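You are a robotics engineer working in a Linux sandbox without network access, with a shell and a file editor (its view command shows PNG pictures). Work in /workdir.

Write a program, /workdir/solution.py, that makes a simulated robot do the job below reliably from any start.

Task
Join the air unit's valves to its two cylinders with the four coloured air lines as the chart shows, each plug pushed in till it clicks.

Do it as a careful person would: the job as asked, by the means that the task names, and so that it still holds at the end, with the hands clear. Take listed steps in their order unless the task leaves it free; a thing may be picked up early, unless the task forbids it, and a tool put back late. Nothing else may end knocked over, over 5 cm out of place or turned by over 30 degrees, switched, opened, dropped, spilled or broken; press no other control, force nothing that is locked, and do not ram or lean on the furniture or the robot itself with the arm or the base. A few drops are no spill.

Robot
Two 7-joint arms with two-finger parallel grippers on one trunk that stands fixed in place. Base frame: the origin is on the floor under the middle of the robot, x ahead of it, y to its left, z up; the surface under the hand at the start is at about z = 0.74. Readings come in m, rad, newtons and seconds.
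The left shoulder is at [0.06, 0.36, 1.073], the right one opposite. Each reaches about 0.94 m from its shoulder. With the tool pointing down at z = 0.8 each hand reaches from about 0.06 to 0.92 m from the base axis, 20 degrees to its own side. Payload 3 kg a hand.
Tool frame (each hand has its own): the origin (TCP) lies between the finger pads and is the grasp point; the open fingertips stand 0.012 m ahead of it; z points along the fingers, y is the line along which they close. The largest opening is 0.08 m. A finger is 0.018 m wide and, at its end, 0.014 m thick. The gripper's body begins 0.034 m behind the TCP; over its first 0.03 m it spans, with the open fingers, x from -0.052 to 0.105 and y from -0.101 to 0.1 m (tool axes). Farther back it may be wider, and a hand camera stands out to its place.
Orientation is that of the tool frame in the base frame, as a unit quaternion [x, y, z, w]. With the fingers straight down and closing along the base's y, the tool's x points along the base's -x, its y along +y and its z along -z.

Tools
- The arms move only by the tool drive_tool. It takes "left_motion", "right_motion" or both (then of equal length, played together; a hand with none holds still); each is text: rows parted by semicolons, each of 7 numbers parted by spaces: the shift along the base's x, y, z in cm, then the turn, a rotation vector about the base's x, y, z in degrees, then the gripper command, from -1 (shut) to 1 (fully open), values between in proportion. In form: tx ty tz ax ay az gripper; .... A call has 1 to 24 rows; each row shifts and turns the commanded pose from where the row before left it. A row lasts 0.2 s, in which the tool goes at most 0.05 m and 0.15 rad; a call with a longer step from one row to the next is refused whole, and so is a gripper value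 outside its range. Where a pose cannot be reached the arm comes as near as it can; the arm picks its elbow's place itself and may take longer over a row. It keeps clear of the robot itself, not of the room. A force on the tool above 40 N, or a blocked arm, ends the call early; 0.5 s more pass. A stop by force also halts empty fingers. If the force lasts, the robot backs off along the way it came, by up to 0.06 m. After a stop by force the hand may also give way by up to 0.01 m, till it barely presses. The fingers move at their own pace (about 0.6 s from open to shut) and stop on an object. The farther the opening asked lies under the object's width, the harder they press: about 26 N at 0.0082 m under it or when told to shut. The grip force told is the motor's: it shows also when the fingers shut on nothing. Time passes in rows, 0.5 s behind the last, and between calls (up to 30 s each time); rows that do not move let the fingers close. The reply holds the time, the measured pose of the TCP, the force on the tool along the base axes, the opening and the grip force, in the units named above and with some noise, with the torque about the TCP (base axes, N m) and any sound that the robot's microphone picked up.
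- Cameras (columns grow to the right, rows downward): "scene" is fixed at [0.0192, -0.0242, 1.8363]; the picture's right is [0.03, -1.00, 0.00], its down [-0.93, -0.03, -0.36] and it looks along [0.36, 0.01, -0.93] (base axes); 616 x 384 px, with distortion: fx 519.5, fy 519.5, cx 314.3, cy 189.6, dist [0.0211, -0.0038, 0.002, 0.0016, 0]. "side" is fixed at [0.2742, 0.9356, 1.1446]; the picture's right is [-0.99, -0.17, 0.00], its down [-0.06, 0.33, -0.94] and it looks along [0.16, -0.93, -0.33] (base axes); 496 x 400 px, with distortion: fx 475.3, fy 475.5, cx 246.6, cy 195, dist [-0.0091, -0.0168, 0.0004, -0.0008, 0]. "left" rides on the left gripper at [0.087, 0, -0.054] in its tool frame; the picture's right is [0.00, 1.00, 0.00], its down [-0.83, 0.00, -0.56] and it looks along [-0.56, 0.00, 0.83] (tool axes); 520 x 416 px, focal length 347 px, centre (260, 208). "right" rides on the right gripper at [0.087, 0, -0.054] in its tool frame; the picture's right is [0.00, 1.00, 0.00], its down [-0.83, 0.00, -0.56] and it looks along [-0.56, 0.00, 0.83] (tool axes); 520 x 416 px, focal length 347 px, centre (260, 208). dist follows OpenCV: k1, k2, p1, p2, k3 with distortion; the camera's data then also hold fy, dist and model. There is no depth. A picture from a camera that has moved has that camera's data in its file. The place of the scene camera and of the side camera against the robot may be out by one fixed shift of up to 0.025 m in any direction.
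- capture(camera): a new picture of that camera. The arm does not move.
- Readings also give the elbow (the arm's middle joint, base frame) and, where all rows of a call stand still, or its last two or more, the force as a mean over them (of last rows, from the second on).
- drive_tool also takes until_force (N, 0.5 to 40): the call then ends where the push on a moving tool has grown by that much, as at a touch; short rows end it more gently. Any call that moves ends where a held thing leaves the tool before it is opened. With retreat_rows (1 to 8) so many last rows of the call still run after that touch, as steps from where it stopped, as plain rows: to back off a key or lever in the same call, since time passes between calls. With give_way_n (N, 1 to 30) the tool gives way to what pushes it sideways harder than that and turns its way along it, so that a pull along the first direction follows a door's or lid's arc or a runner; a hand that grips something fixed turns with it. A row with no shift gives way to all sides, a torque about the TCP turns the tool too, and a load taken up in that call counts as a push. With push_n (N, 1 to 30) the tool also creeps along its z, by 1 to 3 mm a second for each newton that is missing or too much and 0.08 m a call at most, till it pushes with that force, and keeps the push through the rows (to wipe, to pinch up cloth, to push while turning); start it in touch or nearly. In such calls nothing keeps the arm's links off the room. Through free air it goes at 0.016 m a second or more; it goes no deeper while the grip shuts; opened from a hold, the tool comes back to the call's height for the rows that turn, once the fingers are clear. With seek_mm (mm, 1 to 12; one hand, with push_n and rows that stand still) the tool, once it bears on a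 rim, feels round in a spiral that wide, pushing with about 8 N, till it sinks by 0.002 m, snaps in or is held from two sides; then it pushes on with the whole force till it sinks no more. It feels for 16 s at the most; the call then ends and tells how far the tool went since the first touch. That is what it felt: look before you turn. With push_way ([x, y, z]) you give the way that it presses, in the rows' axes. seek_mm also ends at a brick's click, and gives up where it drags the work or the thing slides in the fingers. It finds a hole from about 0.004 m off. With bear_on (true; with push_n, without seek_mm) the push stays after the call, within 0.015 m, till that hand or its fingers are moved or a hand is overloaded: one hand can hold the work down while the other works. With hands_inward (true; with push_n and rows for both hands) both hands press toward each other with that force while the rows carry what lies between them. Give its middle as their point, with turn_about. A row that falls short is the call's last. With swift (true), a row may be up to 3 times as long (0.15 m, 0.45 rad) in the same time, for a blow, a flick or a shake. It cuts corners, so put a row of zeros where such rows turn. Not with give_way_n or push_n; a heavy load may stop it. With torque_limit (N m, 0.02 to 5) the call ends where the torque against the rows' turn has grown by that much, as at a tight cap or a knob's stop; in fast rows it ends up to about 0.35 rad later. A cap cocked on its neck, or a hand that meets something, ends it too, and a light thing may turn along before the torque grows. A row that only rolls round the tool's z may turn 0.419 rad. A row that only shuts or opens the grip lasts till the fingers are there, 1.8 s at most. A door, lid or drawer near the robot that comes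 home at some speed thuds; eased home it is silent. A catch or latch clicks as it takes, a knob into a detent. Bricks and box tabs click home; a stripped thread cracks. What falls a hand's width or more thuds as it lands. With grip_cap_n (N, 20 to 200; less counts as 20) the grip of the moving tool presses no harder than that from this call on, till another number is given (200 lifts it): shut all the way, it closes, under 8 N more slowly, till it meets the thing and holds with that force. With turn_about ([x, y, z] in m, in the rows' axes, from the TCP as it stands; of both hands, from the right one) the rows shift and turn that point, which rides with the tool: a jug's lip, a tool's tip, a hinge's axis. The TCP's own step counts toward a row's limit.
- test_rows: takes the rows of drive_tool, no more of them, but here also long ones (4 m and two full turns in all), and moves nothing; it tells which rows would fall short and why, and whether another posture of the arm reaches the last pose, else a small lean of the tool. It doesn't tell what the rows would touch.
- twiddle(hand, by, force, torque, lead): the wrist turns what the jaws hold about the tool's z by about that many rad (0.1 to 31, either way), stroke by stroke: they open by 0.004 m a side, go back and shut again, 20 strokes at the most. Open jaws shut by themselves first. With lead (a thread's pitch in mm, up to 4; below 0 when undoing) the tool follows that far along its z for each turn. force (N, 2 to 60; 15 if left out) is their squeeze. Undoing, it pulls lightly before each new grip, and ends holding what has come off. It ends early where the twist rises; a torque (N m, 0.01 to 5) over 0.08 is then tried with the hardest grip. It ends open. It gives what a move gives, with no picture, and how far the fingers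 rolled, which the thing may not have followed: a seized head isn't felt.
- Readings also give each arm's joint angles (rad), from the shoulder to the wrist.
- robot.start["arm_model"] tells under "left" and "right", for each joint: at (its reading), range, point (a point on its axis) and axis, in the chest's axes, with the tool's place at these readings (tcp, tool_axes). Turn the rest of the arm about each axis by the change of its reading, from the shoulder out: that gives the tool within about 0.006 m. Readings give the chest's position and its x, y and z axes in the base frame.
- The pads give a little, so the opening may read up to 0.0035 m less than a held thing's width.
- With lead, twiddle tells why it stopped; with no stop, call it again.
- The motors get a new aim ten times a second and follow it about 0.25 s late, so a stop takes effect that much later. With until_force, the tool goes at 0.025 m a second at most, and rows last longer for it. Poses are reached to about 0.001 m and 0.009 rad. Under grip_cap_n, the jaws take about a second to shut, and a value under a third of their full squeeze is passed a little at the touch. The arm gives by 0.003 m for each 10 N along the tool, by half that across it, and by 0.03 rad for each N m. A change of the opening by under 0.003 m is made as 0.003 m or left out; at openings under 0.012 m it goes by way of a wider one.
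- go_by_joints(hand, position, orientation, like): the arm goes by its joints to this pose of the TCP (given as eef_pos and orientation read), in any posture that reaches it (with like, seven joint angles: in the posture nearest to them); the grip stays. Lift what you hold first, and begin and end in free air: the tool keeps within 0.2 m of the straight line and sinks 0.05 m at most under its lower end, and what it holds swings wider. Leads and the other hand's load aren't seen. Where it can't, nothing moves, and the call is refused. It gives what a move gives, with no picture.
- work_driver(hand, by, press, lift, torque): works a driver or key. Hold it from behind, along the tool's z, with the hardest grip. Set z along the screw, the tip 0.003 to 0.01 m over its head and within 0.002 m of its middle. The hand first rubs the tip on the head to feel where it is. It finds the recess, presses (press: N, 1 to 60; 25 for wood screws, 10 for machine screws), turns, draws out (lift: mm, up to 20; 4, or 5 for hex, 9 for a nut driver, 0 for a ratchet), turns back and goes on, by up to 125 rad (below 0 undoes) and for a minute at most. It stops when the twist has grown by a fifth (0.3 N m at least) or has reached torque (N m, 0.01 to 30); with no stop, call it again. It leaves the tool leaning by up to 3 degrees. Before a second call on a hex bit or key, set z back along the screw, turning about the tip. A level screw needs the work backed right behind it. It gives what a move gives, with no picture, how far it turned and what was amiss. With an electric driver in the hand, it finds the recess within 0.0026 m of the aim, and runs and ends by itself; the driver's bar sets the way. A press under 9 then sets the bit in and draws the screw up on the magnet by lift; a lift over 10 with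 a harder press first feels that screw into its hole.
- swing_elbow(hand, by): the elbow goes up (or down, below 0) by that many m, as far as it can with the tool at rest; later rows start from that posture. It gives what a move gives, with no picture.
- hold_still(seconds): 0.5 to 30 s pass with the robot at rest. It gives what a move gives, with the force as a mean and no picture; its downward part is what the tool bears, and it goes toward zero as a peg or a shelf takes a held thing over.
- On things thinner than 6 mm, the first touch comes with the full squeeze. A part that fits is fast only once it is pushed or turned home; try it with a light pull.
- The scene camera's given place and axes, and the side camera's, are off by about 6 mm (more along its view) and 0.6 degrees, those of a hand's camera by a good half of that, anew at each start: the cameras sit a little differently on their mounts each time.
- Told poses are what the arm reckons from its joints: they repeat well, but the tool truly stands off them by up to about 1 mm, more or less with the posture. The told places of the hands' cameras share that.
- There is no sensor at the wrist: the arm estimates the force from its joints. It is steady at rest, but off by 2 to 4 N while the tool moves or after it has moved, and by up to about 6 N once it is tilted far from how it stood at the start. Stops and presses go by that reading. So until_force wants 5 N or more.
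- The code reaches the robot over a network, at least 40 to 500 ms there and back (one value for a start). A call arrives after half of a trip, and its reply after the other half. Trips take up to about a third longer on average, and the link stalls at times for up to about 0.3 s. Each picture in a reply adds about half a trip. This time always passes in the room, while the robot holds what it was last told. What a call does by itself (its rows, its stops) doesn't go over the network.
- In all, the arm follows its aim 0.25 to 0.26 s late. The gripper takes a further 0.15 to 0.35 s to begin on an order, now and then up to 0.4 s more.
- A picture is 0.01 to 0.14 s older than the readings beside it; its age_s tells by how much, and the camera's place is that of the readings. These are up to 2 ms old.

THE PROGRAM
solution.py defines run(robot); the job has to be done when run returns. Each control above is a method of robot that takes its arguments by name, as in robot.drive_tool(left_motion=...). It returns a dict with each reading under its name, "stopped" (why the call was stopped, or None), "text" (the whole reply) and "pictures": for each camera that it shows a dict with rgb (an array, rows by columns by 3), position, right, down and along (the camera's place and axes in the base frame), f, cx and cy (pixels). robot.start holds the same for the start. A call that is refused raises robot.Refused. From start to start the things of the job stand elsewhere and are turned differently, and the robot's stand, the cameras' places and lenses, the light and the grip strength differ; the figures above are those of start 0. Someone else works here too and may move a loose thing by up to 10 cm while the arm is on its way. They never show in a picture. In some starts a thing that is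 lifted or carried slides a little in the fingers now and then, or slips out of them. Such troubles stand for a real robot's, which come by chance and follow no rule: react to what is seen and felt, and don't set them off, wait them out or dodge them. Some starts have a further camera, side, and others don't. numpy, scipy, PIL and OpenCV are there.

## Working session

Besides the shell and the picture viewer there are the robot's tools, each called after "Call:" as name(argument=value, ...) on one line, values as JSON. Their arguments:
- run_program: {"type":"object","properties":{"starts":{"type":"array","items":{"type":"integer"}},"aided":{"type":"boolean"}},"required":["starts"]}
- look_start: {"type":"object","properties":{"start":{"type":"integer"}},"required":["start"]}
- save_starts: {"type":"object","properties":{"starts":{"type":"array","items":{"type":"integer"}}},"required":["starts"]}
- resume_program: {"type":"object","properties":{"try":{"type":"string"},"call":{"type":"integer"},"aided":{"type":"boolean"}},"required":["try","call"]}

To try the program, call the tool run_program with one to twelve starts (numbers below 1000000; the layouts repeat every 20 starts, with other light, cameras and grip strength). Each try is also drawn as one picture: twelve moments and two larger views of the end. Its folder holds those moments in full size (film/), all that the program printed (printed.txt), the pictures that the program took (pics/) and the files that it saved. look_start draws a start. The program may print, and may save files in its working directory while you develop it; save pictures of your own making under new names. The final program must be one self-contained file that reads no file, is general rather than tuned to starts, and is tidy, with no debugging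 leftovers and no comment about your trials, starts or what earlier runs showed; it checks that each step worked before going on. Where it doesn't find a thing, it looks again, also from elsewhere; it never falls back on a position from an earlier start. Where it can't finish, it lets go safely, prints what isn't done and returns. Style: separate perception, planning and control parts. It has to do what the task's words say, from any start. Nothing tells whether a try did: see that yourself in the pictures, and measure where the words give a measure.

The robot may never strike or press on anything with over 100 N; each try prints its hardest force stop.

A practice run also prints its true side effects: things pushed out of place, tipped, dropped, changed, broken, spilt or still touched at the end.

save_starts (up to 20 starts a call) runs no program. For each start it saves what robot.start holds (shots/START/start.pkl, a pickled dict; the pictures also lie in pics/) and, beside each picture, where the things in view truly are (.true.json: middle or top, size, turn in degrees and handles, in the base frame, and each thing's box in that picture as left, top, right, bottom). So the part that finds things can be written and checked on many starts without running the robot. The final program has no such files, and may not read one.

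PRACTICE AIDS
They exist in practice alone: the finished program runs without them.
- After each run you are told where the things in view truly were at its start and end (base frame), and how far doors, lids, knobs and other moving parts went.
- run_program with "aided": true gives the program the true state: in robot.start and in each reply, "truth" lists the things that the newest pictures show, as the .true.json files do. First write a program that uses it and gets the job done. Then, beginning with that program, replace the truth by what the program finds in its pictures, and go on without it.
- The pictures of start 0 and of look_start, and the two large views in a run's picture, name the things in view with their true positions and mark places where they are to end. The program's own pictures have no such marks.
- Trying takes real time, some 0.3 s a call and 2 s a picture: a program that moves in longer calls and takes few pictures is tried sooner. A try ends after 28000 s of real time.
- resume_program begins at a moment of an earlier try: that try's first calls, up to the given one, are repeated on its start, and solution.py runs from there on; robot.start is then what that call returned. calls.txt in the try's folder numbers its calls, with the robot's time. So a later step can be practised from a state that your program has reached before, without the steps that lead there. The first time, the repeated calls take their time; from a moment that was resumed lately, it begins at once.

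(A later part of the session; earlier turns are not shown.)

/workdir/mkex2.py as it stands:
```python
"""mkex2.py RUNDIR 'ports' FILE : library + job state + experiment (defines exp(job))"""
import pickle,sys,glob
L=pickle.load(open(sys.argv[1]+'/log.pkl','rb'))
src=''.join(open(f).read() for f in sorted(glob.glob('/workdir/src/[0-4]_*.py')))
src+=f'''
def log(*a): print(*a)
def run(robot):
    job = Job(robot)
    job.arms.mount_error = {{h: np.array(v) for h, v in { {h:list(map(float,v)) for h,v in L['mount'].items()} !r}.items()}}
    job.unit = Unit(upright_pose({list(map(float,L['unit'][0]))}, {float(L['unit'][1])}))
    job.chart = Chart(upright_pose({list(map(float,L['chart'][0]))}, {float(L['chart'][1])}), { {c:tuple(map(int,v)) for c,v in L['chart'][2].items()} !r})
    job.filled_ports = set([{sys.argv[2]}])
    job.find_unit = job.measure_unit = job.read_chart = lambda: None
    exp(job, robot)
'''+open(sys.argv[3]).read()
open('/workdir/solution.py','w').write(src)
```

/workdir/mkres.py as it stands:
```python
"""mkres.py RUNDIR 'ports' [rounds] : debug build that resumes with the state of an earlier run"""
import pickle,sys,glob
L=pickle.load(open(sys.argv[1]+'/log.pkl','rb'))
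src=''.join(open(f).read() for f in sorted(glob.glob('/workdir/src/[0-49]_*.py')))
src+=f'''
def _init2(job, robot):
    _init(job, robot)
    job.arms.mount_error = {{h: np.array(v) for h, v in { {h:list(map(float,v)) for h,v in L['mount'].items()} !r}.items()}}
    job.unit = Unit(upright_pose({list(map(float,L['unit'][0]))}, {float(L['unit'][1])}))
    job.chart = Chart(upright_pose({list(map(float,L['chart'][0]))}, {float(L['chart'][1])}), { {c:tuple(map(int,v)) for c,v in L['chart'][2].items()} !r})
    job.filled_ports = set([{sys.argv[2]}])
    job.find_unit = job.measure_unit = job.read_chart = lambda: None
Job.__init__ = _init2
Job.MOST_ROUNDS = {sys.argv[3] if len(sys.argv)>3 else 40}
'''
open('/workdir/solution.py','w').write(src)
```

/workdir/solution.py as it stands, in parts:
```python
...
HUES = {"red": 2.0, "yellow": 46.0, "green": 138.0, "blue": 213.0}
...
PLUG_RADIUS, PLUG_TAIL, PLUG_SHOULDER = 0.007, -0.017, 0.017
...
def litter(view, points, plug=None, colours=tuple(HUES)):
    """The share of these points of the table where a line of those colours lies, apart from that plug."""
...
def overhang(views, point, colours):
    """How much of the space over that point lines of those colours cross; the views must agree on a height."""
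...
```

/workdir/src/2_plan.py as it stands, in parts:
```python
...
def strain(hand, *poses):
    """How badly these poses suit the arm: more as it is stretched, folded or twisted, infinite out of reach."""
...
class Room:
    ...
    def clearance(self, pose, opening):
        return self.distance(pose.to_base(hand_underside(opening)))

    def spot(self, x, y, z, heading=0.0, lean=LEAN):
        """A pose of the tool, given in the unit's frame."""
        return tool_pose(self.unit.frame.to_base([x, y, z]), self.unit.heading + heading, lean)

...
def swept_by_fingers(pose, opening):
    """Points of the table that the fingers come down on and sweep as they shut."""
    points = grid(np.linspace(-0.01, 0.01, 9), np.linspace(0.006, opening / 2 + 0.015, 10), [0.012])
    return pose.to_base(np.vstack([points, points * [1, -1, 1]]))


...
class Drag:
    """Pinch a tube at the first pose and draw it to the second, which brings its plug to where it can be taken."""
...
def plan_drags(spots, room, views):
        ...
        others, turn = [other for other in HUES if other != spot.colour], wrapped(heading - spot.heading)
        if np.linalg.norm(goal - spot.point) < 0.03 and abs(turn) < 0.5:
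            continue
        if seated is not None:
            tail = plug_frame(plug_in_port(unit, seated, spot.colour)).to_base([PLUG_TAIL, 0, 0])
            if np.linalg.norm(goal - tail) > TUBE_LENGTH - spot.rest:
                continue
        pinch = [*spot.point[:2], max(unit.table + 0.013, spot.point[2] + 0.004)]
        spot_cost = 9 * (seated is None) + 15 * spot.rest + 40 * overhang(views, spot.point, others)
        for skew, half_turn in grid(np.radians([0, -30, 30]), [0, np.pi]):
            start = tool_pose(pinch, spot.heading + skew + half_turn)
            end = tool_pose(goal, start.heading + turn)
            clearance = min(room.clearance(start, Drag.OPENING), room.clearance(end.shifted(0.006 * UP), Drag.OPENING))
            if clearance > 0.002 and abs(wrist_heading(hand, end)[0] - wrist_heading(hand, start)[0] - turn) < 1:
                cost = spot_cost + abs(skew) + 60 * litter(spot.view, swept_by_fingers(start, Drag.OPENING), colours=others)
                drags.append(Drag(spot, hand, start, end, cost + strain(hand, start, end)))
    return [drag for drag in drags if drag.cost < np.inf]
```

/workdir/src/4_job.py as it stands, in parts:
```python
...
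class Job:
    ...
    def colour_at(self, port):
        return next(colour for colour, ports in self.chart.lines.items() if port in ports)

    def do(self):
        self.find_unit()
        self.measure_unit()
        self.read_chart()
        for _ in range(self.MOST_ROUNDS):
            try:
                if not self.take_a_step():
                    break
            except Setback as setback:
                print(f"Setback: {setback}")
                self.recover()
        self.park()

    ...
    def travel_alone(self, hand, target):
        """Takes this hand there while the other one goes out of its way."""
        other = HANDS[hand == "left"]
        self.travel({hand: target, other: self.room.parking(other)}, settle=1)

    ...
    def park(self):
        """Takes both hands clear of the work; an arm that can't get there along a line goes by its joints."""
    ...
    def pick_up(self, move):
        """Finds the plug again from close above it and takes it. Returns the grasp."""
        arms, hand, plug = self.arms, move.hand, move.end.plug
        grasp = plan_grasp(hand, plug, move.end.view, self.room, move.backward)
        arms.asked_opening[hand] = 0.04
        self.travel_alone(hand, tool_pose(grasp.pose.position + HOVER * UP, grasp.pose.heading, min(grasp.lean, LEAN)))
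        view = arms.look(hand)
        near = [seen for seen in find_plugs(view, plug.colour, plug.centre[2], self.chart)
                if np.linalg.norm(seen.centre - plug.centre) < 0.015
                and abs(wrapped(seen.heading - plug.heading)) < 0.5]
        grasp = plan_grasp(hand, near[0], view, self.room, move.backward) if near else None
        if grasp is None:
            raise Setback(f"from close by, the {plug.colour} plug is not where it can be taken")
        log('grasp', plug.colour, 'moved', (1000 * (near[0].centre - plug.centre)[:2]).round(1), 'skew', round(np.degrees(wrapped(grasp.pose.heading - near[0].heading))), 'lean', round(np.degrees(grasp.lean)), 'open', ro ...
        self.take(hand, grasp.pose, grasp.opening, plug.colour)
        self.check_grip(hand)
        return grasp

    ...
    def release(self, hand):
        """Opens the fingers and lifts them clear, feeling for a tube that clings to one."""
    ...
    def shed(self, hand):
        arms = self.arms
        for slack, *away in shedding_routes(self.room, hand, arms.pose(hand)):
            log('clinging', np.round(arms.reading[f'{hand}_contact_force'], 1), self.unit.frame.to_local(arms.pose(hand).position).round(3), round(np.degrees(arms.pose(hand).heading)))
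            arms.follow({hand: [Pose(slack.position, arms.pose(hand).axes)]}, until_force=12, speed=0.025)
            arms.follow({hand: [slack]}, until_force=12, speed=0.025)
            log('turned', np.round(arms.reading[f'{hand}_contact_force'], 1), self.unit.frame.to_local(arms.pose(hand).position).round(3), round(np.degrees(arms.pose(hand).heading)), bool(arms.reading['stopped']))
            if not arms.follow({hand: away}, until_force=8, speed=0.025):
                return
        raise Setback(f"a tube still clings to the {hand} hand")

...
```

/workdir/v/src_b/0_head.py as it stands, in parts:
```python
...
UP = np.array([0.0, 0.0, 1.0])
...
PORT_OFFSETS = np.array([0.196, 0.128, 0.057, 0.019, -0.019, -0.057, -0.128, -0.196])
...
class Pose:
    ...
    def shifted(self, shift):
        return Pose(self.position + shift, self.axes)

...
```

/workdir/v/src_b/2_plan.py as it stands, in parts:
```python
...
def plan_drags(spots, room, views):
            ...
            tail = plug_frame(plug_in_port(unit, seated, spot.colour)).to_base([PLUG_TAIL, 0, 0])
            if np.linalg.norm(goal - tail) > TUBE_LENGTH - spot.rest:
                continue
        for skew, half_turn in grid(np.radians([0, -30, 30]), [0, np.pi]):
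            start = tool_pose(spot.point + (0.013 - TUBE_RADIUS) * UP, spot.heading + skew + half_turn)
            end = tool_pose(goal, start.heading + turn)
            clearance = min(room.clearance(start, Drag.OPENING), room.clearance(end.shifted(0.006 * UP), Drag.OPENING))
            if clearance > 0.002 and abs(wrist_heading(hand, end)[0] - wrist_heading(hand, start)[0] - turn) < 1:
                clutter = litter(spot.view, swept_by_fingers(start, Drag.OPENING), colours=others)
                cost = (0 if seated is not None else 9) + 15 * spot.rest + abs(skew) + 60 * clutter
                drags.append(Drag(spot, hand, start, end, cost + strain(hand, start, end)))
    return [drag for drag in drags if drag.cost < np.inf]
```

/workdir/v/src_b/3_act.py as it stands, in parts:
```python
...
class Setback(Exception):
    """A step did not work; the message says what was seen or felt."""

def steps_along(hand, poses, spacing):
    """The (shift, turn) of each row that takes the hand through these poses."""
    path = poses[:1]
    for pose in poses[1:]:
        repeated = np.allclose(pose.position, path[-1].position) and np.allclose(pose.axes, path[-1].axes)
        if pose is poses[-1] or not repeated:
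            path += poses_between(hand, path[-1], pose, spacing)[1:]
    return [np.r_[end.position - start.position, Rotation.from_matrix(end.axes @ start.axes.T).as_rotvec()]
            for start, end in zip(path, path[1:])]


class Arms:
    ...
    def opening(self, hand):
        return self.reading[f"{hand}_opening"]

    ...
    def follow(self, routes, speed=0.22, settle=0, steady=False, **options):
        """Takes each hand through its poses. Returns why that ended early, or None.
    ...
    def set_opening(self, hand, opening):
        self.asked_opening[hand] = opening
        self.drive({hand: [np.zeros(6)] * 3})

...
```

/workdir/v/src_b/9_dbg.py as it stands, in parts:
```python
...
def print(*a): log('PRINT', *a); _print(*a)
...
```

```bash
cd /workdir; for d in runs/026_*; do echo $d $(tail -1 $d/calls.txt) $(grep chart $d/log.txt | head -1 | sed 's/np.int64//g'); done
cat > expS.py <<'EOF'
def exp(job, robot):
    arms, room = job.arms, job.room
    np.set_printoptions(precision=3, suppress=True)
    for port in range(8):
        colour = job.colour_at(port); mid = PORT_OFFSETS[list(job.chart.lines[colour])].mean()
        h = 'left' if port < 4 else 'right'
        view = None
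        arms.asked_opening[h] = 0.04
        p = room.spot(-0.06, PORT_OFFSETS[port] + 0.0, 0.017, 0.0, 0.0)
        arms.asked_opening[h] = 0.016
        job.travel_alone(h, p.shifted(0.06 * UP))
        arms.follow({h: [p]}, speed=0.025, until_force=8)
        arms.set_opening(h, 0.0)
        print('PORT', port, colour, h, 'opening', arms.opening(h))
        arms.follow({h: [room.spot(-0.08, PORT_OFFSETS[port], 0.04, 0.0, 0.0), room.spot(-0.16, mid, 0.03, 0.0, 0.0)]}, speed=0.025, until_force=7)
        robot.capture(camera=h)
        try: job.release(h)
        except Setback as s: print('FAILED', s); return
        print('free', arms.pops)
    job.park()
EOF
```

```text
runs/026_start300 209 451.0 s drive_tool
runs/026_start301 210 514.1 s drive_tool
runs/026_start302 208 485.9 s drive_tool
runs/026_start303 207 500.4 s drive_tool
runs/026_start304 209 507.3 s drive_tool
runs/026_start305 234 536.5 s drive_tool
runs/026_start306 208 506.2 s drive_tool
runs/026_start307 208 458.4 s drive_tool
runs/026_start308 210 475.5 s drive_tool
runs/026_start309 255 567.9 s drive_tool
runs/026_start310 236 519.6 s drive_tool
runs/026_start311 207 477.8 s drive_toolgrep: runs/026_start300/log.txt: No such file or directory
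grep: runs/026_start301/log.txt: No such file or directory
grep: runs/026_start302/log.txt: No such file or directory
grep: runs/026_start303/log.txt: No such file or directory
grep: runs/026_start304/log.txt: No such file or directory
grep: runs/026_start305/log.txt: No such file or directory
grep: runs/026_start306/log.txt: No such file or directory
grep: runs/026_start307/log.txt: No such file or directory
grep: runs/026_start308/log.txt: No such file or directory
grep: runs/026_start309/log.txt: No such file or directory
grep: runs/026_start310/log.txt: No such file or directory
grep: runs/026_start311/log.txt: No such file or directory
```

```bash
cd /workdir; for s in 300 303; do python3 mkstate.py runs/026_start$s | sed 's/np.int64//g'; done; python3 mkex2.py runs/026_start300 0,1,2,3,4,5,6,7 expS.py
```

```text
{'left': array([ 0.00118327, -0.00023925, -0.00012355, -0.00040795]), 'right': array([ 0.00161851,  0.00174106, -0.00399341,  0.00044064])} [ 0.44281418 -0.01064443  0.73927959] {'red': (3, 0), 'yellow': (4, 7), 'green': (5, 6), 'blue': (2, 1)}
{'left': array([-0.00141704, -0.00620838,  0.00092611, -0.00092783]), 'right': array([0.00061708, 0.00177629, 0.00493432, 0.00468606])} [0.54113041 0.03842064 0.7391874 ] {'red': (3, 0), 'yellow': (4, 7), 'green': (5, 6), 'blue': (2, 1)}
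```

Call:
resume_program(try="026_start300", call=209)

```text
start 300: the program ran to its end; ended at 826 s after 118 calls; force stops 0; side effects: none; picture: runs/040_start300/film.png
truly, at the start (base frame, m): blue air line middle [0.473, -0.372, 0.743]; blue tube plug middle [0.556, -0.32, 0.747], turned -71.0 degrees; blue tube plug middle [0.57, -0.362, 0.747], turned -71.0 degrees; red air line middle [0.525, 0.464, 0.743]; red tube plug middle [0.617, 0.429, 0.747], turned -124.0 degrees; red tube plug middle [0.592, 0.392, 0.747], turned -124.0 degrees; yellow air line middle [0.363, 0.3, 0.743]; yellow tube plug middle [0.453, 0.339, 0.747], turned -80.0 degrees; yellow tube plug middle [0.461, 0.295, 0.747], turned -80.0 degrees; green air line middle [0.295, -0.468, 0.743]; green tube plug middle [0.381, -0.422, 0.747], turned -75.0 degrees; green tube plug middle [0.392, -0.465, 0.747], turned -75.0 degrees; air line chart middle [0.668, -0.043, 0.875], turned -100.0 degrees
truly, at the end (base frame, m): blue air line middle [0.339, 0.086, 0.766]; blue tube plug middle [0.431, 0.118, 0.782], turned -89.0 degrees; blue tube plug middle [0.431, 0.047, 0.782], turned -90.0 degrees; red air line middle [0.343, 0.1, 0.79]; red tube plug middle [0.429, 0.185, 0.782], turned -88.0 degrees; red tube plug middle [0.429, 0.01, 0.782], turned -93.0 degrees; yellow air line middle [0.343, -0.112, 0.77]; yellow tube plug middle [0.429, -0.03, 0.782], turned -88.0 degrees; yellow tube plug middle [0.428, -0.205, 0.782], turned -93.0 degrees; green air line middle [0.342, -0.086, 0.794]; green tube plug middle [0.431, -0.067, 0.782], turned -90.0 degrees; green tube plug middle [0.431, -0.138, 0.782], turned -90.0 degrees
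PORT 0 red left opening 0.0
clinging [ 7.5  4.6 -1.7] [-0.144  0.123  0.07 ] 1
turned [ 1.5  1.9 -0.6] [-0.059  0.099  0.11 ] -90 False
free 0
PORT 1 blue left opening 0.0
clinging [ 7.3  0.  -1.6] [-0.132  0.1    0.066] 1
turned [ 1.   1.8 -0.3] [-0.06   0.099  0.11 ] -90 False
free 0
PORT 2 blue left opening 0.0
clinging [ 6.1  2.  -0.3] [-0.13   0.084  0.067] 0
turned [ 1.1  0.9 -0.2] [-0.06   0.084  0.111] -91 False
free 0
PORT 3 red left opening 0.0
clinging [ 4.8 -1.3 -2.2] [-0.143  0.092  0.058] -1
turned [ 1.2  2.6 -0.1] [-0.061  0.092  0.11 ] -91 False
free 0
PORT 4 yellow right opening 0.0
clinging [ 4.7  3.5 -0.3] [-0.142 -0.091  0.069] 0
turned [ 0.9 -0.3 -1. ] [-0.06 -0.09  0.11] 90 False
free 0
PORT 5 green right opening 0.0
clinging [ 8.3 -1.9 -3.3] [-0.131 -0.084  0.061] 0
turned [ 0.6  2.9 -1.3] [-0.06  -0.084  0.11 ] 90 False
free 0
PORT 6 green right opening 0.0
clinging [ 6.5 -0.7 -2.6] [-0.133 -0.101  0.081] 0
turned [-0.5  2.  -1.2] [-0.06 -0.1   0.11] 90 False
free 0
PORT 7 yellow right opening 0.0
clinging [ 4.6 -4.3 -0.8] [-0.146 -0.119  0.064] -2
turned [ 0.5 -0.2 -0.3] [-0.06 -0.1   0.11] 90 False
free 0
```

```bash
cd /workdir; python3 - <<'EOF'
def sub(f, a, b):
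    s = open(f).read(); assert s.count(a) == 1, (f, a, s.count(a)); open(f, 'w').write(s.replace(a, b))
sub('src/3_act.py', '''def steps_along(''', '''class Entangled(Exception):
    """A hand can't be moved away without pulling on a tube."""


def steps_along(''')
sub('src/4_job.py', '''raise Setback(f"a tube still clings''', '''raise Entangled(f"a tube still clings''')
sub('src/4_job.py', '''    except Setback as setback:
        print(f"Stopped: {setback}")''', '''    except (Setback, Entangled) as trouble:
        print(f"Stopped: {trouble}")''')
EOF
sed -n 268,284p runs/031_start12348/calls.txt | tr '\n' ';'; python3 mkres.py runs/031_start12348 0,1,2,3,4,5,7 8
```

```text
268 573.1 s drive_tool;269 575.6 s drive_tool;270 578.2 s drive_tool;271 580.0 s drive_tool;272 585.5 s drive_tool;273 590.9 s drive_tool;274 593.4 s drive_tool;275 595.6 s drive_tool;276 595.8 s capture;277 598.3 s drive_tool;278 598.5 s capture;279 598.7 s capture;280 600.9 s drive_tool;281 601.0 s capture;282 601.3 s capture;283 604.1 s drive_tool;284 604.2 s capture;
```

Call:
resume_program(try="031_start12348", call=277)

```text
start 12348: the program ran to its end; ended at 711 s after 58 calls; force stops 1, the hardest at 50 N; side effects: none; picture: runs/041_start12348/film.png
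truly, at the start (base frame, m): blue air line middle [0.314, -0.205, 0.743]; blue tube plug middle [0.41, -0.222, 0.747], turned -113.0 degrees; blue tube plug middle [0.392, -0.262, 0.747], turned -113.0 degrees; red air line middle [0.498, 0.465, 0.743]; red tube plug middle [0.595, 0.479, 0.747], turned -95.0 degrees; red tube plug middle [0.591, 0.435, 0.747], turned -95.0 degrees; yellow air line middle [0.554, 0.358, 0.743]; yellow tube plug middle [0.652, 0.361, 0.747], turned -101.0 degrees; yellow tube plug middle [0.644, 0.318, 0.747], turned -101.0 degrees; green air line middle [0.406, -0.357, 0.743]; green tube plug middle [0.503, -0.369, 0.747], turned -110.0 degrees; green tube plug middle [0.487, -0.411, 0.747], turned -110.0 degrees; air line chart middle [0.771, -0.076, 0.875], turned -89.0 degrees
truly, at the end (base frame, m): blue air line middle [0.39, 0.131, 0.76]; blue tube plug middle [0.482, 0.168, 0.782], turned -90.0 degrees; blue tube plug middle [0.481, 0.097, 0.782], turned -91.0 degrees; red air line middle [0.397, 0.147, 0.765]; red tube plug middle [0.482, 0.236, 0.782], turned -90.0 degrees; red tube plug middle [0.481, 0.059, 0.782], turned -90.0 degrees; yellow air line middle [0.399, -0.069, 0.761]; yellow tube plug middle [0.481, 0.021, 0.782], turned -90.0 degrees; yellow tube plug middle [0.481, -0.156, 0.782], turned -90.0 degrees; green air line middle [0.389, -0.058, 0.768]; green tube plug middle [0.481, -0.017, 0.782], turned -90.0 degrees; green tube plug middle [0.481, -0.088, 0.782], turned -90.0 degrees
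All four lines are joined as the chart shows.
```

```bash
cd /workdir; cut -c1-220 runs/041_start12348/log.txt | sed 's/np.int64//g'
```

```text
[3] ends {'green': []}
[6] ends {'green': []}
[9] ends {'green': []}
[12] ends {'green': []}
[12] moves [('green', 'right', 3, 2.2), ('green', 'right', 4, 2.4), ('green', 'left', 3, 2.5), ('green', 'right', 4, 2.7)]
[16] spot green [-0.217 -0.124  0.002] [-0.214 -0.126  0.022]
[20] down False [-0.6 -0.3  0.1]
[21] pinch green [-0.214 -0.126  0.026] 58 [-0.15  -0.129  0.016] 103 rest 0.104 opening 0.0026
[31] ends {'green': []}
[34] ends {'green': [(-0.219, -0.206, -109)]}
[34] moves [('green', 'left', False, 6, 1.1), ('green', 'right', False, 6, 2.5), ('green', 'left', False, None, 10.0), ('green', 'right', True, None, 11.2)]
[36] grasp green moved [1.8 1.1] skew 0 lean 6 open 0.026 cost 0.0 clear 0.0724
[39] down False [ 0.7 -0.4  0.4]
[42] held (array([ 0.2, -0. ,  0.4]), 0.0)
[44] touch [-6.7 -0.6 -0.4] 0 True
[45]     heard: snap
[45] pushed 22 [-1.2 -0.8 -0.5] 1
[53] gap 4 [1.3]
[53] gap 5 [1.2]
[53] gap 6 [0.7]
[53] gap 7 [0.]
[56] gap 0 [1.4]
[56] gap 1 [0.7]
[56] gap 2 [0.4]
[56] gap 3 [-0.2]
[56] gap 4 [0.8]
[56] gap 5 [0.9]
[56] gap 6 [0.7]
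[56] gap 7 [0.2]
[58] PRINT All four lines are joined as the chart shows.
```

```bash
cd /workdir; python3 - <<'EOF'
def sub(f, a, b):
    s = open(f).read(); assert s.count(a) == 1, (f, a, s.count(a)); open(f, 'w').write(s.replace(a, b))
sub('src/4_job.py', """'clear', round(self.room.clearance(grasp.pose, grasp.opening), 4))""", """'clear', round(self.room.clearance(grasp.pose, grasp.opening), 4), 'overhang', round(overhang(self.views, plug.centre - PLUG_RADIUS * UP, [c for c in HUES if c != plug.colour]), 3))""")
sub('src/2_plan.py', '''                cost = spot_cost + abs(skew) + 60 * litter(spot.view, swept_by_fingers(start, Drag.OPENING), colours=others)
                drags.append(Drag(spot, hand, start, end, cost + strain(hand, start, end)))
''', '''                clutter = litter(spot.view, swept_by_fingers(start, Drag.OPENING), colours=others)
                drags.append(Drag(spot, hand, start, end, cost + abs(skew) + 60 * clutter + strain(hand, start, end)))
''')
sub('src/2_plan.py', 'spot_cost = 9 *', 'cost = 9 *')
EOF
./build.sh dbg && cat stress.py >> solution.py
```

```text
1566 solution.py
```

Call:
run_program(starts=[400,401,402,403,404,405,406,407,408,409,410,411], aided=true)

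```text
start 400: the program ran to its end; ended at 816 s after 378 calls; force stops 0; side effects: none; picture: runs/042_start400/film.png
truly, at the start (base frame, m): blue air line middle [0.473, -0.372, 0.743]; blue tube plug middle [0.556, -0.321, 0.747], turned -71.0 degrees; blue tube plug middle [0.57, -0.362, 0.747], turned -71.0 degrees; red air line middle [0.525, 0.463, 0.743]; red tube plug middle [0.617, 0.428, 0.747], turned -124.0 degrees; red tube plug middle [0.592, 0.392, 0.747], turned -124.0 degrees; yellow air line middle [0.363, 0.3, 0.743]; yellow tube plug middle [0.453, 0.338, 0.747], turned -80.0 degrees; yellow tube plug middle [0.461, 0.295, 0.747], turned -80.0 degrees; green air line middle [0.295, -0.468, 0.743]; green tube plug middle [0.381, -0.423, 0.747], turned -75.0 degrees; green tube plug middle [0.392, -0.465, 0.747], turned -75.0 degrees; air line chart middle [0.668, -0.044, 0.875], turned -100.0 degrees; tied tube coil middle [0.85, 0.41, 0.751], turned -160.0 degrees
truly, at the end (base frame, m): blue air line middle [0.341, 0.081, 0.761]; blue tube plug middle [0.432, 0.118, 0.782], turned -90.0 degrees; blue tube plug middle [0.431, 0.047, 0.782], turned -90.0 degrees; red air line middle [0.347, 0.097, 0.766]; red tube plug middle [0.432, 0.186, 0.782], turned -90.0 degrees; red tube plug middle [0.431, 0.009, 0.782], turned -90.0 degrees; yellow air line middle [0.349, -0.117, 0.761]; yellow tube plug middle [0.431, -0.029, 0.782], turned -90.0 degrees; yellow tube plug middle [0.431, -0.206, 0.782], turned -90.0 degrees; green air line middle [0.354, -0.107, 0.762]; green tube plug middle [0.431, -0.138, 0.782], turned -90.0 degrees; green tube plug middle [0.431, -0.067, 0.782], turned -90.0 degrees
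Setback: the right hand ended 0.170 m short (forced drop)
Setback: the left hand ended 0.028 m short (forced drop)
Setback: the right hand ended 0.240 m short (forced drop)
Setback: the fingers are 0.0260 m apart, which is not a plug's width
Setback: the hand met something on its way down to the green line
Setback: the hand met something on its way down to the green line
Setback: the hand met something on its way down to the green line
Setback: the hand met something on its way down to the green line
Setback: the green plug has slid between the fingers
All four lines are joined as the chart shows.

start 401: the program ran to its end; ended at 497 s after 232 calls; force stops 0; side effects: none; picture: runs/042_start401/film.png
truly, at the start (base frame, m): blue air line middle [0.526, -0.3, 0.743]; blue tube plug middle [0.624, -0.323, 0.747], turned -125.0 degrees; blue tube plug middle [0.599, -0.359, 0.747], turned -125.0 degrees; red air line middle [0.564, 0.349, 0.743]; red tube plug middle [0.658, 0.375, 0.747], turned -88.0 degrees; red tube plug middle [0.66, 0.331, 0.747], turned -88.0 degrees; yellow air line middle [0.38, 0.331, 0.743]; yellow tube plug middle [0.477, 0.34, 0.747], turned -98.0 degrees; yellow tube plug middle [0.471, 0.296, 0.747], turned -98.0 degrees; green air line middle [0.322, -0.455, 0.743]; green tube plug middle [0.403, -0.401, 0.747], turned -69.0 degrees; green tube plug middle [0.419, -0.442, 0.747], turned -69.0 degrees; air line chart middle [0.768, 0.031, 0.875], turned -102.0 degrees
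truly, at the end (base frame, m): blue air line middle [0.391, 0.076, 0.76]; blue tube plug middle [0.482, 0.118, 0.782], turned -90.0 degrees; blue tube plug middle [0.481, 0.047, 0.782], turned -90.0 degrees; red air line middle [0.398, 0.097, 0.765]; red tube plug middle [0.482, 0.186, 0.782], turned -90.0 degrees; red tube plug middle [0.482, 0.009, 0.782], turned -90.0 degrees; yellow air line middle [0.397, -0.117, 0.765]; yellow tube plug middle [0.481, -0.029, 0.782], turned -90.0 degrees; yellow tube plug middle [0.481, -0.206, 0.782], turned -89.0 degrees; green air line middle [0.39, -0.1, 0.76]; green tube plug middle [0.481, -0.067, 0.782], turned -90.0 degrees; green tube plug middle [0.481, -0.138, 0.782], turned -90.0 degrees
Setback: the right hand ended 0.492 m short (forced drop)
All four lines are joined as the chart shows.

start 402: the program ran to its end; ended at 1516 s after 701 calls; force stops 1, the hardest at 48 N; side effects: none; picture: runs/042_start402/film.png
truly, at the start (base frame, m): blue air line middle [0.273, -0.245, 0.743]; blue tube plug middle [0.364, -0.28, 0.747], turned -124.0 degrees; blue tube plug middle [0.34, -0.316, 0.747], turned -124.0 degrees; red air line middle [0.471, 0.348, 0.743]; red tube plug middle [0.569, 0.346, 0.747], turned -104.0 degrees; red tube plug middle [0.558, 0.303, 0.747], turned -104.0 degrees; yellow air line middle [0.375, 0.26, 0.743]; yellow tube plug middle [0.469, 0.234, 0.747], turned -118.0 degrees; yellow tube plug middle [0.449, 0.195, 0.747], turned -118.0 degrees; green air line middle [0.294, -0.447, 0.743]; green tube plug middle [0.384, -0.484, 0.747], turned -126.0 degrees; green tube plug middle [0.358, -0.52, 0.747], turned -126.0 degrees; air line chart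 middle [0.741, -0.07, 0.875], turned -81.0 degrees
truly, at the end (base frame, m): blue air line middle [0.341, -0.019, 0.76]; blue tube plug middle [0.431, 0.018, 0.782], turned -90.0 degrees; blue tube plug middle [0.431, -0.053, 0.782], turned -90.0 degrees; red air line middle [0.348, -0.002, 0.765]; red tube plug middle [0.431, 0.086, 0.782], turned -90.0 degrees; red tube plug middle [0.431, -0.091, 0.782], turned -90.0 degrees; yellow air line middle [0.351, -0.212, 0.784]; yellow tube plug middle [0.431, -0.306, 0.782], turned -90.0 degrees; yellow tube plug middle [0.431, -0.129, 0.782], turned 91.0 degrees; green air line middle [0.34, -0.201, 0.76]; green tube plug middle [0.431, -0.167, 0.781], turned -91.0 degrees; green tube plug middle [0.431, -0.238, 0.782], turned -89.0 degrees
Setback: the right hand ended 0.072 m short (forced drop)
Setback: the left hand ended 0.019 m short (forced drop)
Setback: the hand met something on its way down to the yellow line
Setback: the hand met something on its way down to the yellow line
Setback: the hand met something on its way down to the yellow line
Setback: the hand met something on its way down to the yellow line
Setback: the hand met something on its way down to the yellow line
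Setback: the hand met something on its way down to the yellow line
Setback: the hand met something on its way down to the yellow line
Setback: the hand met something on its way down to the yellow line
Setback: the hand met something on its way down to the yellow line
Setback: the hand met something on its way down to the yellow line
Setback: the hand met something on its way down to the yellow line
Setback: the fingers are 0.0259 m apart, which is not a plug's width
Setback: the hand met something on its way down to the yellow line
Setback: the fingers are 0.0178 m apart, which is not a plug's width
Setback: the hand met something on its way down to the yellow line
Setback: the hand met something on its way down to the yellow line
Setback: the hand met something on its way down to the yellow line
Setback: the hand met something on its way down to the yellow line
Setback: the hand met something on its way down to the yellow line
Setback: the hand met something on its way down to the yellow line
Setback: the hand met something on its way down to the yellow line
Setback: the left hand ended 0.047 m short (stopped in row 7 (left hand): the force on the tool passed its limit at 48 N (the readings are from after the stop) (hand on the other arm); the commanded pose is now the measured one)
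All four lines are joined as the chart shows.

start 403: the program ran to its end; ended at 527 s after 228 calls; force stops 0; side effects: none; picture: runs/042_start403/film.png
truly, at the start (base frame, m): blue air line middle [0.602, -0.263, 0.743]; blue tube plug middle [0.692, -0.227, 0.747], turned -82.0 degrees; blue tube plug middle [0.699, -0.271, 0.747], turned -82.0 degrees; red air line middle [0.598, 0.38, 0.743]; red tube plug middle [0.676, 0.439, 0.747], turned -66.0 degrees; red tube plug middle [0.694, 0.399, 0.747], turned -66.0 degrees; yellow air line middle [0.376, 0.24, 0.743]; yellow tube plug middle [0.467, 0.278, 0.747], turned -81.0 degrees; yellow tube plug middle [0.474, 0.234, 0.747], turned -81.0 degrees; green air line middle [0.443, -0.371, 0.743]; green tube plug middle [0.533, -0.334, 0.747], turned -81.0 degrees; green tube plug middle [0.54, -0.378, 0.747], turned -81.0 degrees; air line chart middle [0.846, 0.068, 0.875], turned -106.0 degrees
truly, at the end (base frame, m): blue air line middle [0.441, 0.13, 0.761]; blue tube plug middle [0.531, 0.168, 0.782], turned -90.0 degrees; blue tube plug middle [0.531, 0.097, 0.782], turned -90.0 degrees; red air line middle [0.448, 0.147, 0.765]; red tube plug middle [0.531, 0.236, 0.782], turned -90.0 degrees; red tube plug middle [0.531, 0.059, 0.782], turned -90.0 degrees; yellow air line middle [0.448, -0.068, 0.765]; yellow tube plug middle [0.531, 0.021, 0.782], turned -90.0 degrees; yellow tube plug middle [0.531, -0.156, 0.782], turned -90.0 degrees; green air line middle [0.44, -0.051, 0.761]; green tube plug middle [0.531, -0.017, 0.782], turned -90.0 degrees; green tube plug middle [0.531, -0.088, 0.782], turned -90.0 degrees
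Setback: the left hand ended 0.004 m short (forced drop)
All four lines are joined as the chart shows.

start 404: the program ran to its end; ended at 683 s after 332 calls; force stops 0; side effects: none; picture: runs/042_start404/film.png
truly, at the start (base frame, m): blue air line middle [0.578, -0.239, 0.743]; blue tube plug middle [0.679, -0.234, 0.747], turned -112.0 degrees; blue tube plug middle [0.663, -0.275, 0.747], turned -112.0 degrees; red air line middle [0.609, 0.319, 0.743]; red tube plug middle [0.689, 0.361, 0.747], turned -62.0 degrees; red tube plug middle [0.71, 0.322, 0.747], turned -62.0 degrees; yellow air line middle [0.409, 0.393, 0.743]; yellow tube plug middle [0.502, 0.361, 0.747], turned -122.0 degrees; yellow tube plug middle [0.478, 0.324, 0.747], turned -122.0 degrees; green air line middle [0.439, -0.384, 0.743]; green tube plug middle [0.527, -0.34, 0.747], turned -77.0 degrees; green tube plug middle [0.537, -0.383, 0.747], turned -77.0 degrees; air line chart middle [0.869, 0.025, 0.875], turned -96.0 degrees
truly, at the end (base frame, m): blue air line middle [0.465, 0.152, 0.822]; blue tube plug middle [0.53, 0.167, 0.782], turned -89.0 degrees; blue tube plug middle [0.531, 0.097, 0.782], turned -91.0 degrees; red air line middle [0.45, 0.152, 0.761]; red tube plug middle [0.531, 0.235, 0.782], turned -89.0 degrees; red tube plug middle [0.531, 0.059, 0.782], turned -90.0 degrees; yellow air line middle [0.448, -0.068, 0.765]; yellow tube plug middle [0.531, 0.021, 0.782], turned -90.0 degrees; yellow tube plug middle [0.531, -0.156, 0.782], turned -90.0 degrees; green air line middle [0.441, -0.056, 0.76]; green tube plug middle [0.531, -0.017, 0.782], turned -90.0 degrees; green tube plug middle [0.531, -0.088, 0.782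], turned -90.0 degrees
Setback: the right hand ended 0.169 m short (forced drop)
Setback: the left hand ended 0.028 m short (forced drop)
Setback: the right hand ended 0.024 m short (forced drop)
Setback: the fingers are 0.0179 m apart, which is not a plug's width
Setback: the fingers are 0.0179 m apart, which is not a plug's width
All four lines are joined as the chart shows.

start 405: the program ran to its end; ended at 705 s after 344 calls; force stops 0; side effects: none; picture: runs/042_start405/film.png
truly, at the start (base frame, m): blue air line middle [0.509, -0.15, 0.746]; blue tube plug middle [0.605, -0.125, 0.747], turned -93.0 degrees; blue tube plug middle [0.603, -0.169, 0.747], turned -93.0 degrees; red air line middle [0.415, 0.501, 0.743]; red tube plug middle [0.496, 0.555, 0.747], turned -69.0 degrees; red tube plug middle [0.512, 0.514, 0.747], turned -69.0 degrees; yellow air line middle [0.312, 0.431, 0.743]; yellow tube plug middle [0.409, 0.442, 0.747], turned -96.0 degrees; yellow tube plug middle [0.404, 0.398, 0.747], turned -96.0 degrees; green air line middle [0.501, -0.325, 0.743]; green tube plug middle [0.579, -0.266, 0.747], turned -66.0 degrees; green tube plug middle [0.597, -0.307, 0.747], turned -66.0 degrees; air line chart middle [0.742, 0.121, 0.875], turned -93.0 degrees
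truly, at the end (base frame, m): blue air line middle [0.341, 0.176, 0.761]; blue tube plug middle [0.432, 0.218, 0.782], turned -90.0 degrees; blue tube plug middle [0.432, 0.147, 0.782], turned -90.0 degrees; red air line middle [0.347, 0.198, 0.767]; red tube plug middle [0.432, 0.286, 0.782], turned -90.0 degrees; red tube plug middle [0.432, 0.109, 0.782], turned -90.0 degrees; yellow air line middle [0.348, -0.017, 0.766]; yellow tube plug middle [0.432, 0.071, 0.782], turned -90.0 degrees; yellow tube plug middle [0.431, -0.106, 0.782], turned -90.0 degrees; green air line middle [0.34, 0.001, 0.76]; green tube plug middle [0.432, 0.033, 0.782], turned -90.0 degrees; green tube plug middle [0.431, -0.038, 0.781], turned -90.0 degrees
Setback: the left hand ended 0.030 m short (forced drop)
Setback: the left hand ended 0.035 m short (forced drop)
Setback: the left hand ended 0.025 m short (forced drop)
Setback: the hand met something on its way down to the red line
Setback: the hand met something on its way down to the red line
Setback: the fingers are 0.0167 m apart, which is not a plug's width
All four lines are joined as the chart shows.

start 406: the program ran to its end; ended at 822 s after 339 calls; force stops 0; side effects: none; picture: runs/042_start406/film.png
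truly, at the start (base frame, m): blue air line middle [0.454, -0.204, 0.743]; blue tube plug middle [0.548, -0.229, 0.747], turned -118.0 degrees; blue tube plug middle [0.528, -0.267, 0.747], turned -118.0 degrees; red air line middle [0.515, 0.421, 0.743]; red tube plug middle [0.578, 0.495, 0.747], turned -53.0 degrees; red tube plug middle [0.604, 0.46, 0.747], turned -53.0 degrees; yellow air line middle [0.665, 0.351, 0.743]; yellow tube plug middle [0.763, 0.35, 0.747], turned -103.0 degrees; yellow tube plug middle [0.752, 0.307, 0.747], turned -103.0 degrees; green air line middle [0.622, -0.291, 0.743]; green tube plug middle [0.716, -0.266, 0.747], turned -89.0 degrees; green tube plug middle [0.717, -0.31, 0.747], turned -89.0 degrees; air line chart middle [0.876, -0.004, 0.875], turned -98.0 degrees
truly, at the end (base frame, m): blue air line middle [0.491, 0.13, 0.761]; blue tube plug middle [0.581, 0.168, 0.782], turned -90.0 degrees; blue tube plug middle [0.581, 0.097, 0.782], turned -90.0 degrees; red air line middle [0.497, 0.147, 0.766]; red tube plug middle [0.581, 0.236, 0.782], turned -90.0 degrees; red tube plug middle [0.581, 0.059, 0.782], turned -90.0 degrees; yellow air line middle [0.498, -0.067, 0.764]; yellow tube plug middle [0.581, 0.021, 0.782], turned -90.0 degrees; yellow tube plug middle [0.581, -0.156, 0.782], turned -89.0 degrees; green air line middle [0.492, -0.05, 0.759]; green tube plug middle [0.581, -0.017, 0.782], turned -90.0 degrees; green tube plug middle [0.581, -0.088, 0.782], turned -90.0 degrees
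Setback: the right hand ended 0.105 m short (forced drop)
Setback: the left hand ended 0.015 m short (forced drop)
Setback: the left hand ended 0.003 m short (forced drop)
Setback: the hand met something on its way down to the green line
Setback: the fingers are 0.0175 m apart, which is not a plug's width
Setback: the green plug has slid between the fingers
All four lines are joined as the chart shows.

start 407: the program ran to its end; ended at 970 s after 431 calls; force stops 1, the hardest at 56 N; side effects: none; picture: runs/042_start407/film.png
truly, at the start (base frame, m): blue air line middle [0.485, -0.19, 0.743]; blue tube plug middle [0.58, -0.21, 0.747], turned -115.0 degrees; blue tube plug middle [0.562, -0.25, 0.747], turned -115.0 degrees; red air line middle [0.628, 0.495, 0.743]; red tube plug middle [0.726, 0.498, 0.747], turned -102.0 degrees; red tube plug middle [0.717, 0.454, 0.747], turned -102.0 degrees; yellow air line middle [0.611, 0.367, 0.743]; yellow tube plug middle [0.693, 0.403, 0.747], turned -64.0 degrees; yellow tube plug middle [0.712, 0.364, 0.747], turned -64.0 degrees; green air line middle [0.632, -0.362, 0.743]; green tube plug middle [0.696, -0.288, 0.747], turned -54.0 degrees; green tube plug middle [0.722, -0.324, 0.747], turned -54.0 degrees; air line chart middle [0.828, 0.115, 0.875], turned -90.0 degrees
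truly, at the end (base frame, m): blue air line middle [0.49, 0.181, 0.76]; blue tube plug middle [0.582, 0.218, 0.782], turned -90.0 degrees; blue tube plug middle [0.582, 0.147, 0.782], turned -90.0 degrees; red air line middle [0.497, 0.197, 0.765]; red tube plug middle [0.581, 0.286, 0.782], turned -90.0 degrees; red tube plug middle [0.582, 0.109, 0.782], turned -90.0 degrees; yellow air line middle [0.503, -0.027, 0.765]; yellow tube plug middle [0.581, -0.106, 0.782], turned 90.0 degrees; yellow tube plug middle [0.581, 0.071, 0.782], turned 90.0 degrees; green air line middle [0.489, 0.008, 0.777]; green tube plug middle [0.581, 0.033, 0.781], turned -90.0 degrees; green tube plug middle [0.581, -0.038, 0.782], turned -90.0 degrees
Setback: the right hand ended 0.024 m short (forced drop)
Setback: the left hand ended 0.330 m short (forced drop)
Setback: the hand met something on its way down to the yellow line
Setback: the hand met something on its way down to the yellow line
Setback: the hand met something on its way down to the yellow line
Setback: the hand met something on its way down to the yellow line
Setback: the right hand ended 0.112 m short (forced drop)
Setback: the hand met something on its way down to the yellow line
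Setback: the right hand ended 0.125 m short (stopped in row 11 (right hand): the force on the tool passed its limit at 56 N (the readings are from after the stop); the commanded pose is now the measured one)
Setback: the yellow plug has slid between the fingers
The plug has come out of LIFT OUT
All four lines are joined as the chart shows.

start 408: the program ran to its end; ended at 622 s after 297 calls; force stops 0; side effects: none; picture: runs/042_start408/film.png
truly, at the start (base frame, m): blue air line middle [0.314, -0.205, 0.743]; blue tube plug middle [0.41, -0.222, 0.747], turned -113.0 degrees; blue tube plug middle [0.393, -0.262, 0.747], turned -113.0 degrees; red air line middle [0.498, 0.465, 0.743]; red tube plug middle [0.595, 0.479, 0.747], turned -95.0 degrees; red tube plug middle [0.591, 0.435, 0.747], turned -95.0 degrees; yellow air line middle [0.554, 0.358, 0.743]; yellow tube plug middle [0.652, 0.361, 0.747], turned -101.0 degrees; yellow tube plug middle [0.644, 0.318, 0.747], turned -101.0 degrees; green air line middle [0.406, -0.357, 0.743]; green tube plug middle [0.503, -0.369, 0.747], turned -110.0 degrees; green tube plug middle [0.487, -0.41, 0.747], turned -110.0 degrees; air line chart middle [0.771, -0.075, 0.875], turned -89.0 degrees
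truly, at the end (base frame, m): blue air line middle [0.39, 0.131, 0.76]; blue tube plug middle [0.481, 0.168, 0.782], turned -90.0 degrees; blue tube plug middle [0.481, 0.097, 0.782], turned -90.0 degrees; red air line middle [0.398, 0.148, 0.766]; red tube plug middle [0.481, 0.236, 0.782], turned -90.0 degrees; red tube plug middle [0.481, 0.059, 0.782], turned -90.0 degrees; yellow air line middle [0.397, -0.068, 0.766]; yellow tube plug middle [0.481, 0.021, 0.782], turned -90.0 degrees; yellow tube plug middle [0.481, -0.156, 0.782], turned -90.0 degrees; green air line middle [0.39, -0.051, 0.761]; green tube plug middle [0.481, -0.017, 0.782], turned -90.0 degrees; green tube plug middle [0.481, -0.088, 0.782], turned -90.0 degrees
Setback: the left hand ended 0.178 m short (forced drop)
Setback: the fingers are 0.0183 m apart, which is not a plug's width
Setback: the fingers are 0.0183 m apart, which is not a plug's width
Setback: the right hand ended 0.049 m short (forced drop)
All four lines are joined as the chart shows.

start 409: the program ran to its end; ended at 619 s after 280 calls; force stops 0; side effects: none; picture: runs/042_start409/film.png
truly, at the start (base frame, m): blue air line middle [0.507, -0.405, 0.743]; blue tube plug middle [0.593, -0.376, 0.747], turned -71.0 degrees; blue tube plug middle [0.607, -0.417, 0.747], turned -71.0 degrees; red air line middle [0.569, 0.288, 0.743]; red tube plug middle [0.655, 0.326, 0.747], turned -80.0 degrees; red tube plug middle [0.663, 0.283, 0.747], turned -80.0 degrees; yellow air line middle [0.406, 0.297, 0.743]; yellow tube plug middle [0.504, 0.289, 0.747], turned -108.0 degrees; yellow tube plug middle [0.49, 0.248, 0.747], turned -108.0 degrees; green air line middle [0.379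, -0.485, 0.743]; green tube plug middle [0.465, -0.44, 0.747], turned -76.0 degrees; green tube plug middle [0.476, -0.482, 0.747], turned -76.0 degrees; air line chart middle [0.714, -0.095, 0.875], turned -96.0 degrees
truly, at the end (base frame, m): blue air line middle [0.392, 0.049, 0.763]; blue tube plug middle [0.482, 0.068, 0.782], turned -90.0 degrees; blue tube plug middle [0.481, -0.003, 0.782], turned -90.0 degrees; red air line middle [0.401, 0.048, 0.76]; red tube plug middle [0.482, 0.136, 0.782], turned -90.0 degrees; red tube plug middle [0.481, -0.041, 0.782], turned -90.0 degrees; yellow air line middle [0.397, -0.167, 0.765]; yellow tube plug middle [0.481, -0.079, 0.782], turned -90.0 degrees; yellow tube plug middle [0.481, -0.256, 0.782], turned -90.0 degrees; green air line middle [0.39, -0.15, 0.76]; green tube plug middle [0.481, -0.117, 0.782], turned -90.0 degrees; green tube plug middle [0.481, -0.188, 0.781], turned -90.0 degrees
Setback: the right hand ended 0.009 m short (forced drop)
Setback: the right hand ended 0.050 m short (forced drop)
Setback: the left hand ended 0.134 m short (forced drop)
All four lines are joined as the chart shows.

start 410: the program ran to its end; ended at 698 s after 347 calls; force stops 0; side effects: none; picture: runs/042_start410/film.png
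truly, at the start (base frame, m): blue air line middle [0.472, -0.33, 0.743]; blue tube plug middle [0.568, -0.312, 0.747], turned -93.0 degrees; blue tube plug middle [0.566, -0.356, 0.747], turned -92.0 degrees; red air line middle [0.661, 0.412, 0.743]; red tube plug middle [0.752, 0.376, 0.747], turned -125.0 degrees; red tube plug middle [0.727, 0.339, 0.747], turned -125.0 degrees; yellow air line middle [0.555, 0.361, 0.743]; yellow tube plug middle [0.653, 0.353, 0.747], turned -108.0 degrees; yellow tube plug middle [0.64, 0.311, 0.747], turned -107.0 degrees; green air line middle [0.403, -0.407, 0.743]; green tube plug middle [0.496, -0.378, 0.747], turned -86.0 degrees; green tube plug middle [0.499, -0.421, 0.747], turned -86.0 degrees; air line chart middle [0.803, -0.106, 0.875], turned -91.0 degrees
truly, at the end (base frame, m): blue air line middle [0.49, 0.08, 0.761]; blue tube plug middle [0.581, 0.118, 0.782], turned -90.0 degrees; blue tube plug middle [0.581, 0.047, 0.782], turned -90.0 degrees; red air line middle [0.497, 0.098, 0.765]; red tube plug middle [0.581, 0.186, 0.782], turned -91.0 degrees; red tube plug middle [0.581, 0.009, 0.782], turned -90.0 degrees; yellow air line middle [0.497, -0.116, 0.765]; yellow tube plug middle [0.581, -0.029, 0.781], turned -89.0 degrees; yellow tube plug middle [0.581, -0.206, 0.781], turned -90.0 degrees; green air line middle [0.491, -0.108, 0.76]; green tube plug middle [0.581, -0.067, 0.782], turned -89.0 degrees; green tube plug middle [0.581, -0.138, 0.782], turned -90.0 degrees
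Setback: the left hand ended 0.044 m short (forced drop)
Setback: the right hand ended 0.163 m short (stopped in row 7 (right hand): the held thing left the tool; the commanded pose is now the measured one)
Setback: the right hand ended 0.223 m short (forced drop)
Setback: the right hand ended 0.061 m short (stopped in row 4 (right hand): the held thing left the tool; the commanded pose is now the measured one)
Setback: the left hand ended 0.119 m short (stopped in row 9 (left hand): the held thing left the tool; the commanded pose is now the measured one)
Setback: the left hand ended 0.102 m short (forced drop)
All four lines are joined as the chart shows.

start 411: the program ran to its end; ended at 839 s after 409 calls; force stops 0; side effects: none; picture: runs/042_start411/film.png
truly, at the start (base frame, m): blue air line middle [0.588, -0.282, 0.743]; blue tube plug middle [0.665, -0.222, 0.747], turned -65.0 degrees; blue tube plug middle [0.683, -0.262, 0.747], turned -65.0 degrees; red air line middle [0.542, 0.417, 0.743]; red tube plug middle [0.624, 0.471, 0.747], turned -70.0 degrees; red tube plug middle [0.639, 0.429, 0.747], turned -69.0 degrees; yellow air line middle [0.463, 0.372, 0.744]; yellow tube plug middle [0.561, 0.375, 0.747], turned -101.0 degrees; yellow tube plug middle [0.551, 0.329, 0.747], turned -103.0 degrees; green air line middle [0.55, -0.382, 0.743]; green tube plug middle [0.648, -0.38, 0.747], turned -102.0 degrees; green tube plug middle [0.639, -0.423, 0.747], turned -102.0 degrees; air line chart middle [0.804, 0.013, 0.875], turned -87.0 degrees
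truly, at the end (base frame, m): blue air line middle [0.441, 0.131, 0.762]; blue tube plug middle [0.531, 0.168, 0.782], turned -91.0 degrees; blue tube plug middle [0.531, 0.097, 0.782], turned -90.0 degrees; red air line middle [0.47, 0.146, 0.78]; red tube plug middle [0.531, 0.236, 0.782], turned -89.0 degrees; red tube plug middle [0.531, 0.059, 0.782], turned -90.0 degrees; yellow air line middle [0.447, -0.068, 0.767]; yellow tube plug middle [0.531, 0.021, 0.782], turned -90.0 degrees; yellow tube plug middle [0.531, -0.156, 0.782], turned -90.0 degrees; green air line middle [0.44, -0.049, 0.761]; green tube plug middle [0.531, -0.017, 0.782], turned -90.0 degrees; green tube plug middle [0.531, -0.088, 0.782], turned -90.0 degrees
Setback: the right hand ended 0.014 m short (forced drop)
Setback: the left hand ended 0.006 m short (forced drop)
Setback: the hand met something on its way down to the yellow line
Setback: the hand met something on its way down to the yellow line
Setback: the fingers are 0.0179 m apart, which is not a plug's width
Setback: the left hand ended 0.130 m short (forced drop)
Setback: the hand met something on its way down to the yellow line
Setback: from close by, the yellow plug is not where it can be taken
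Setback: from close by, the yellow plug is not where it can be taken
Setback: from close by, the yellow plug is not where it can be taken
All four lines are joined as the chart shows.
```

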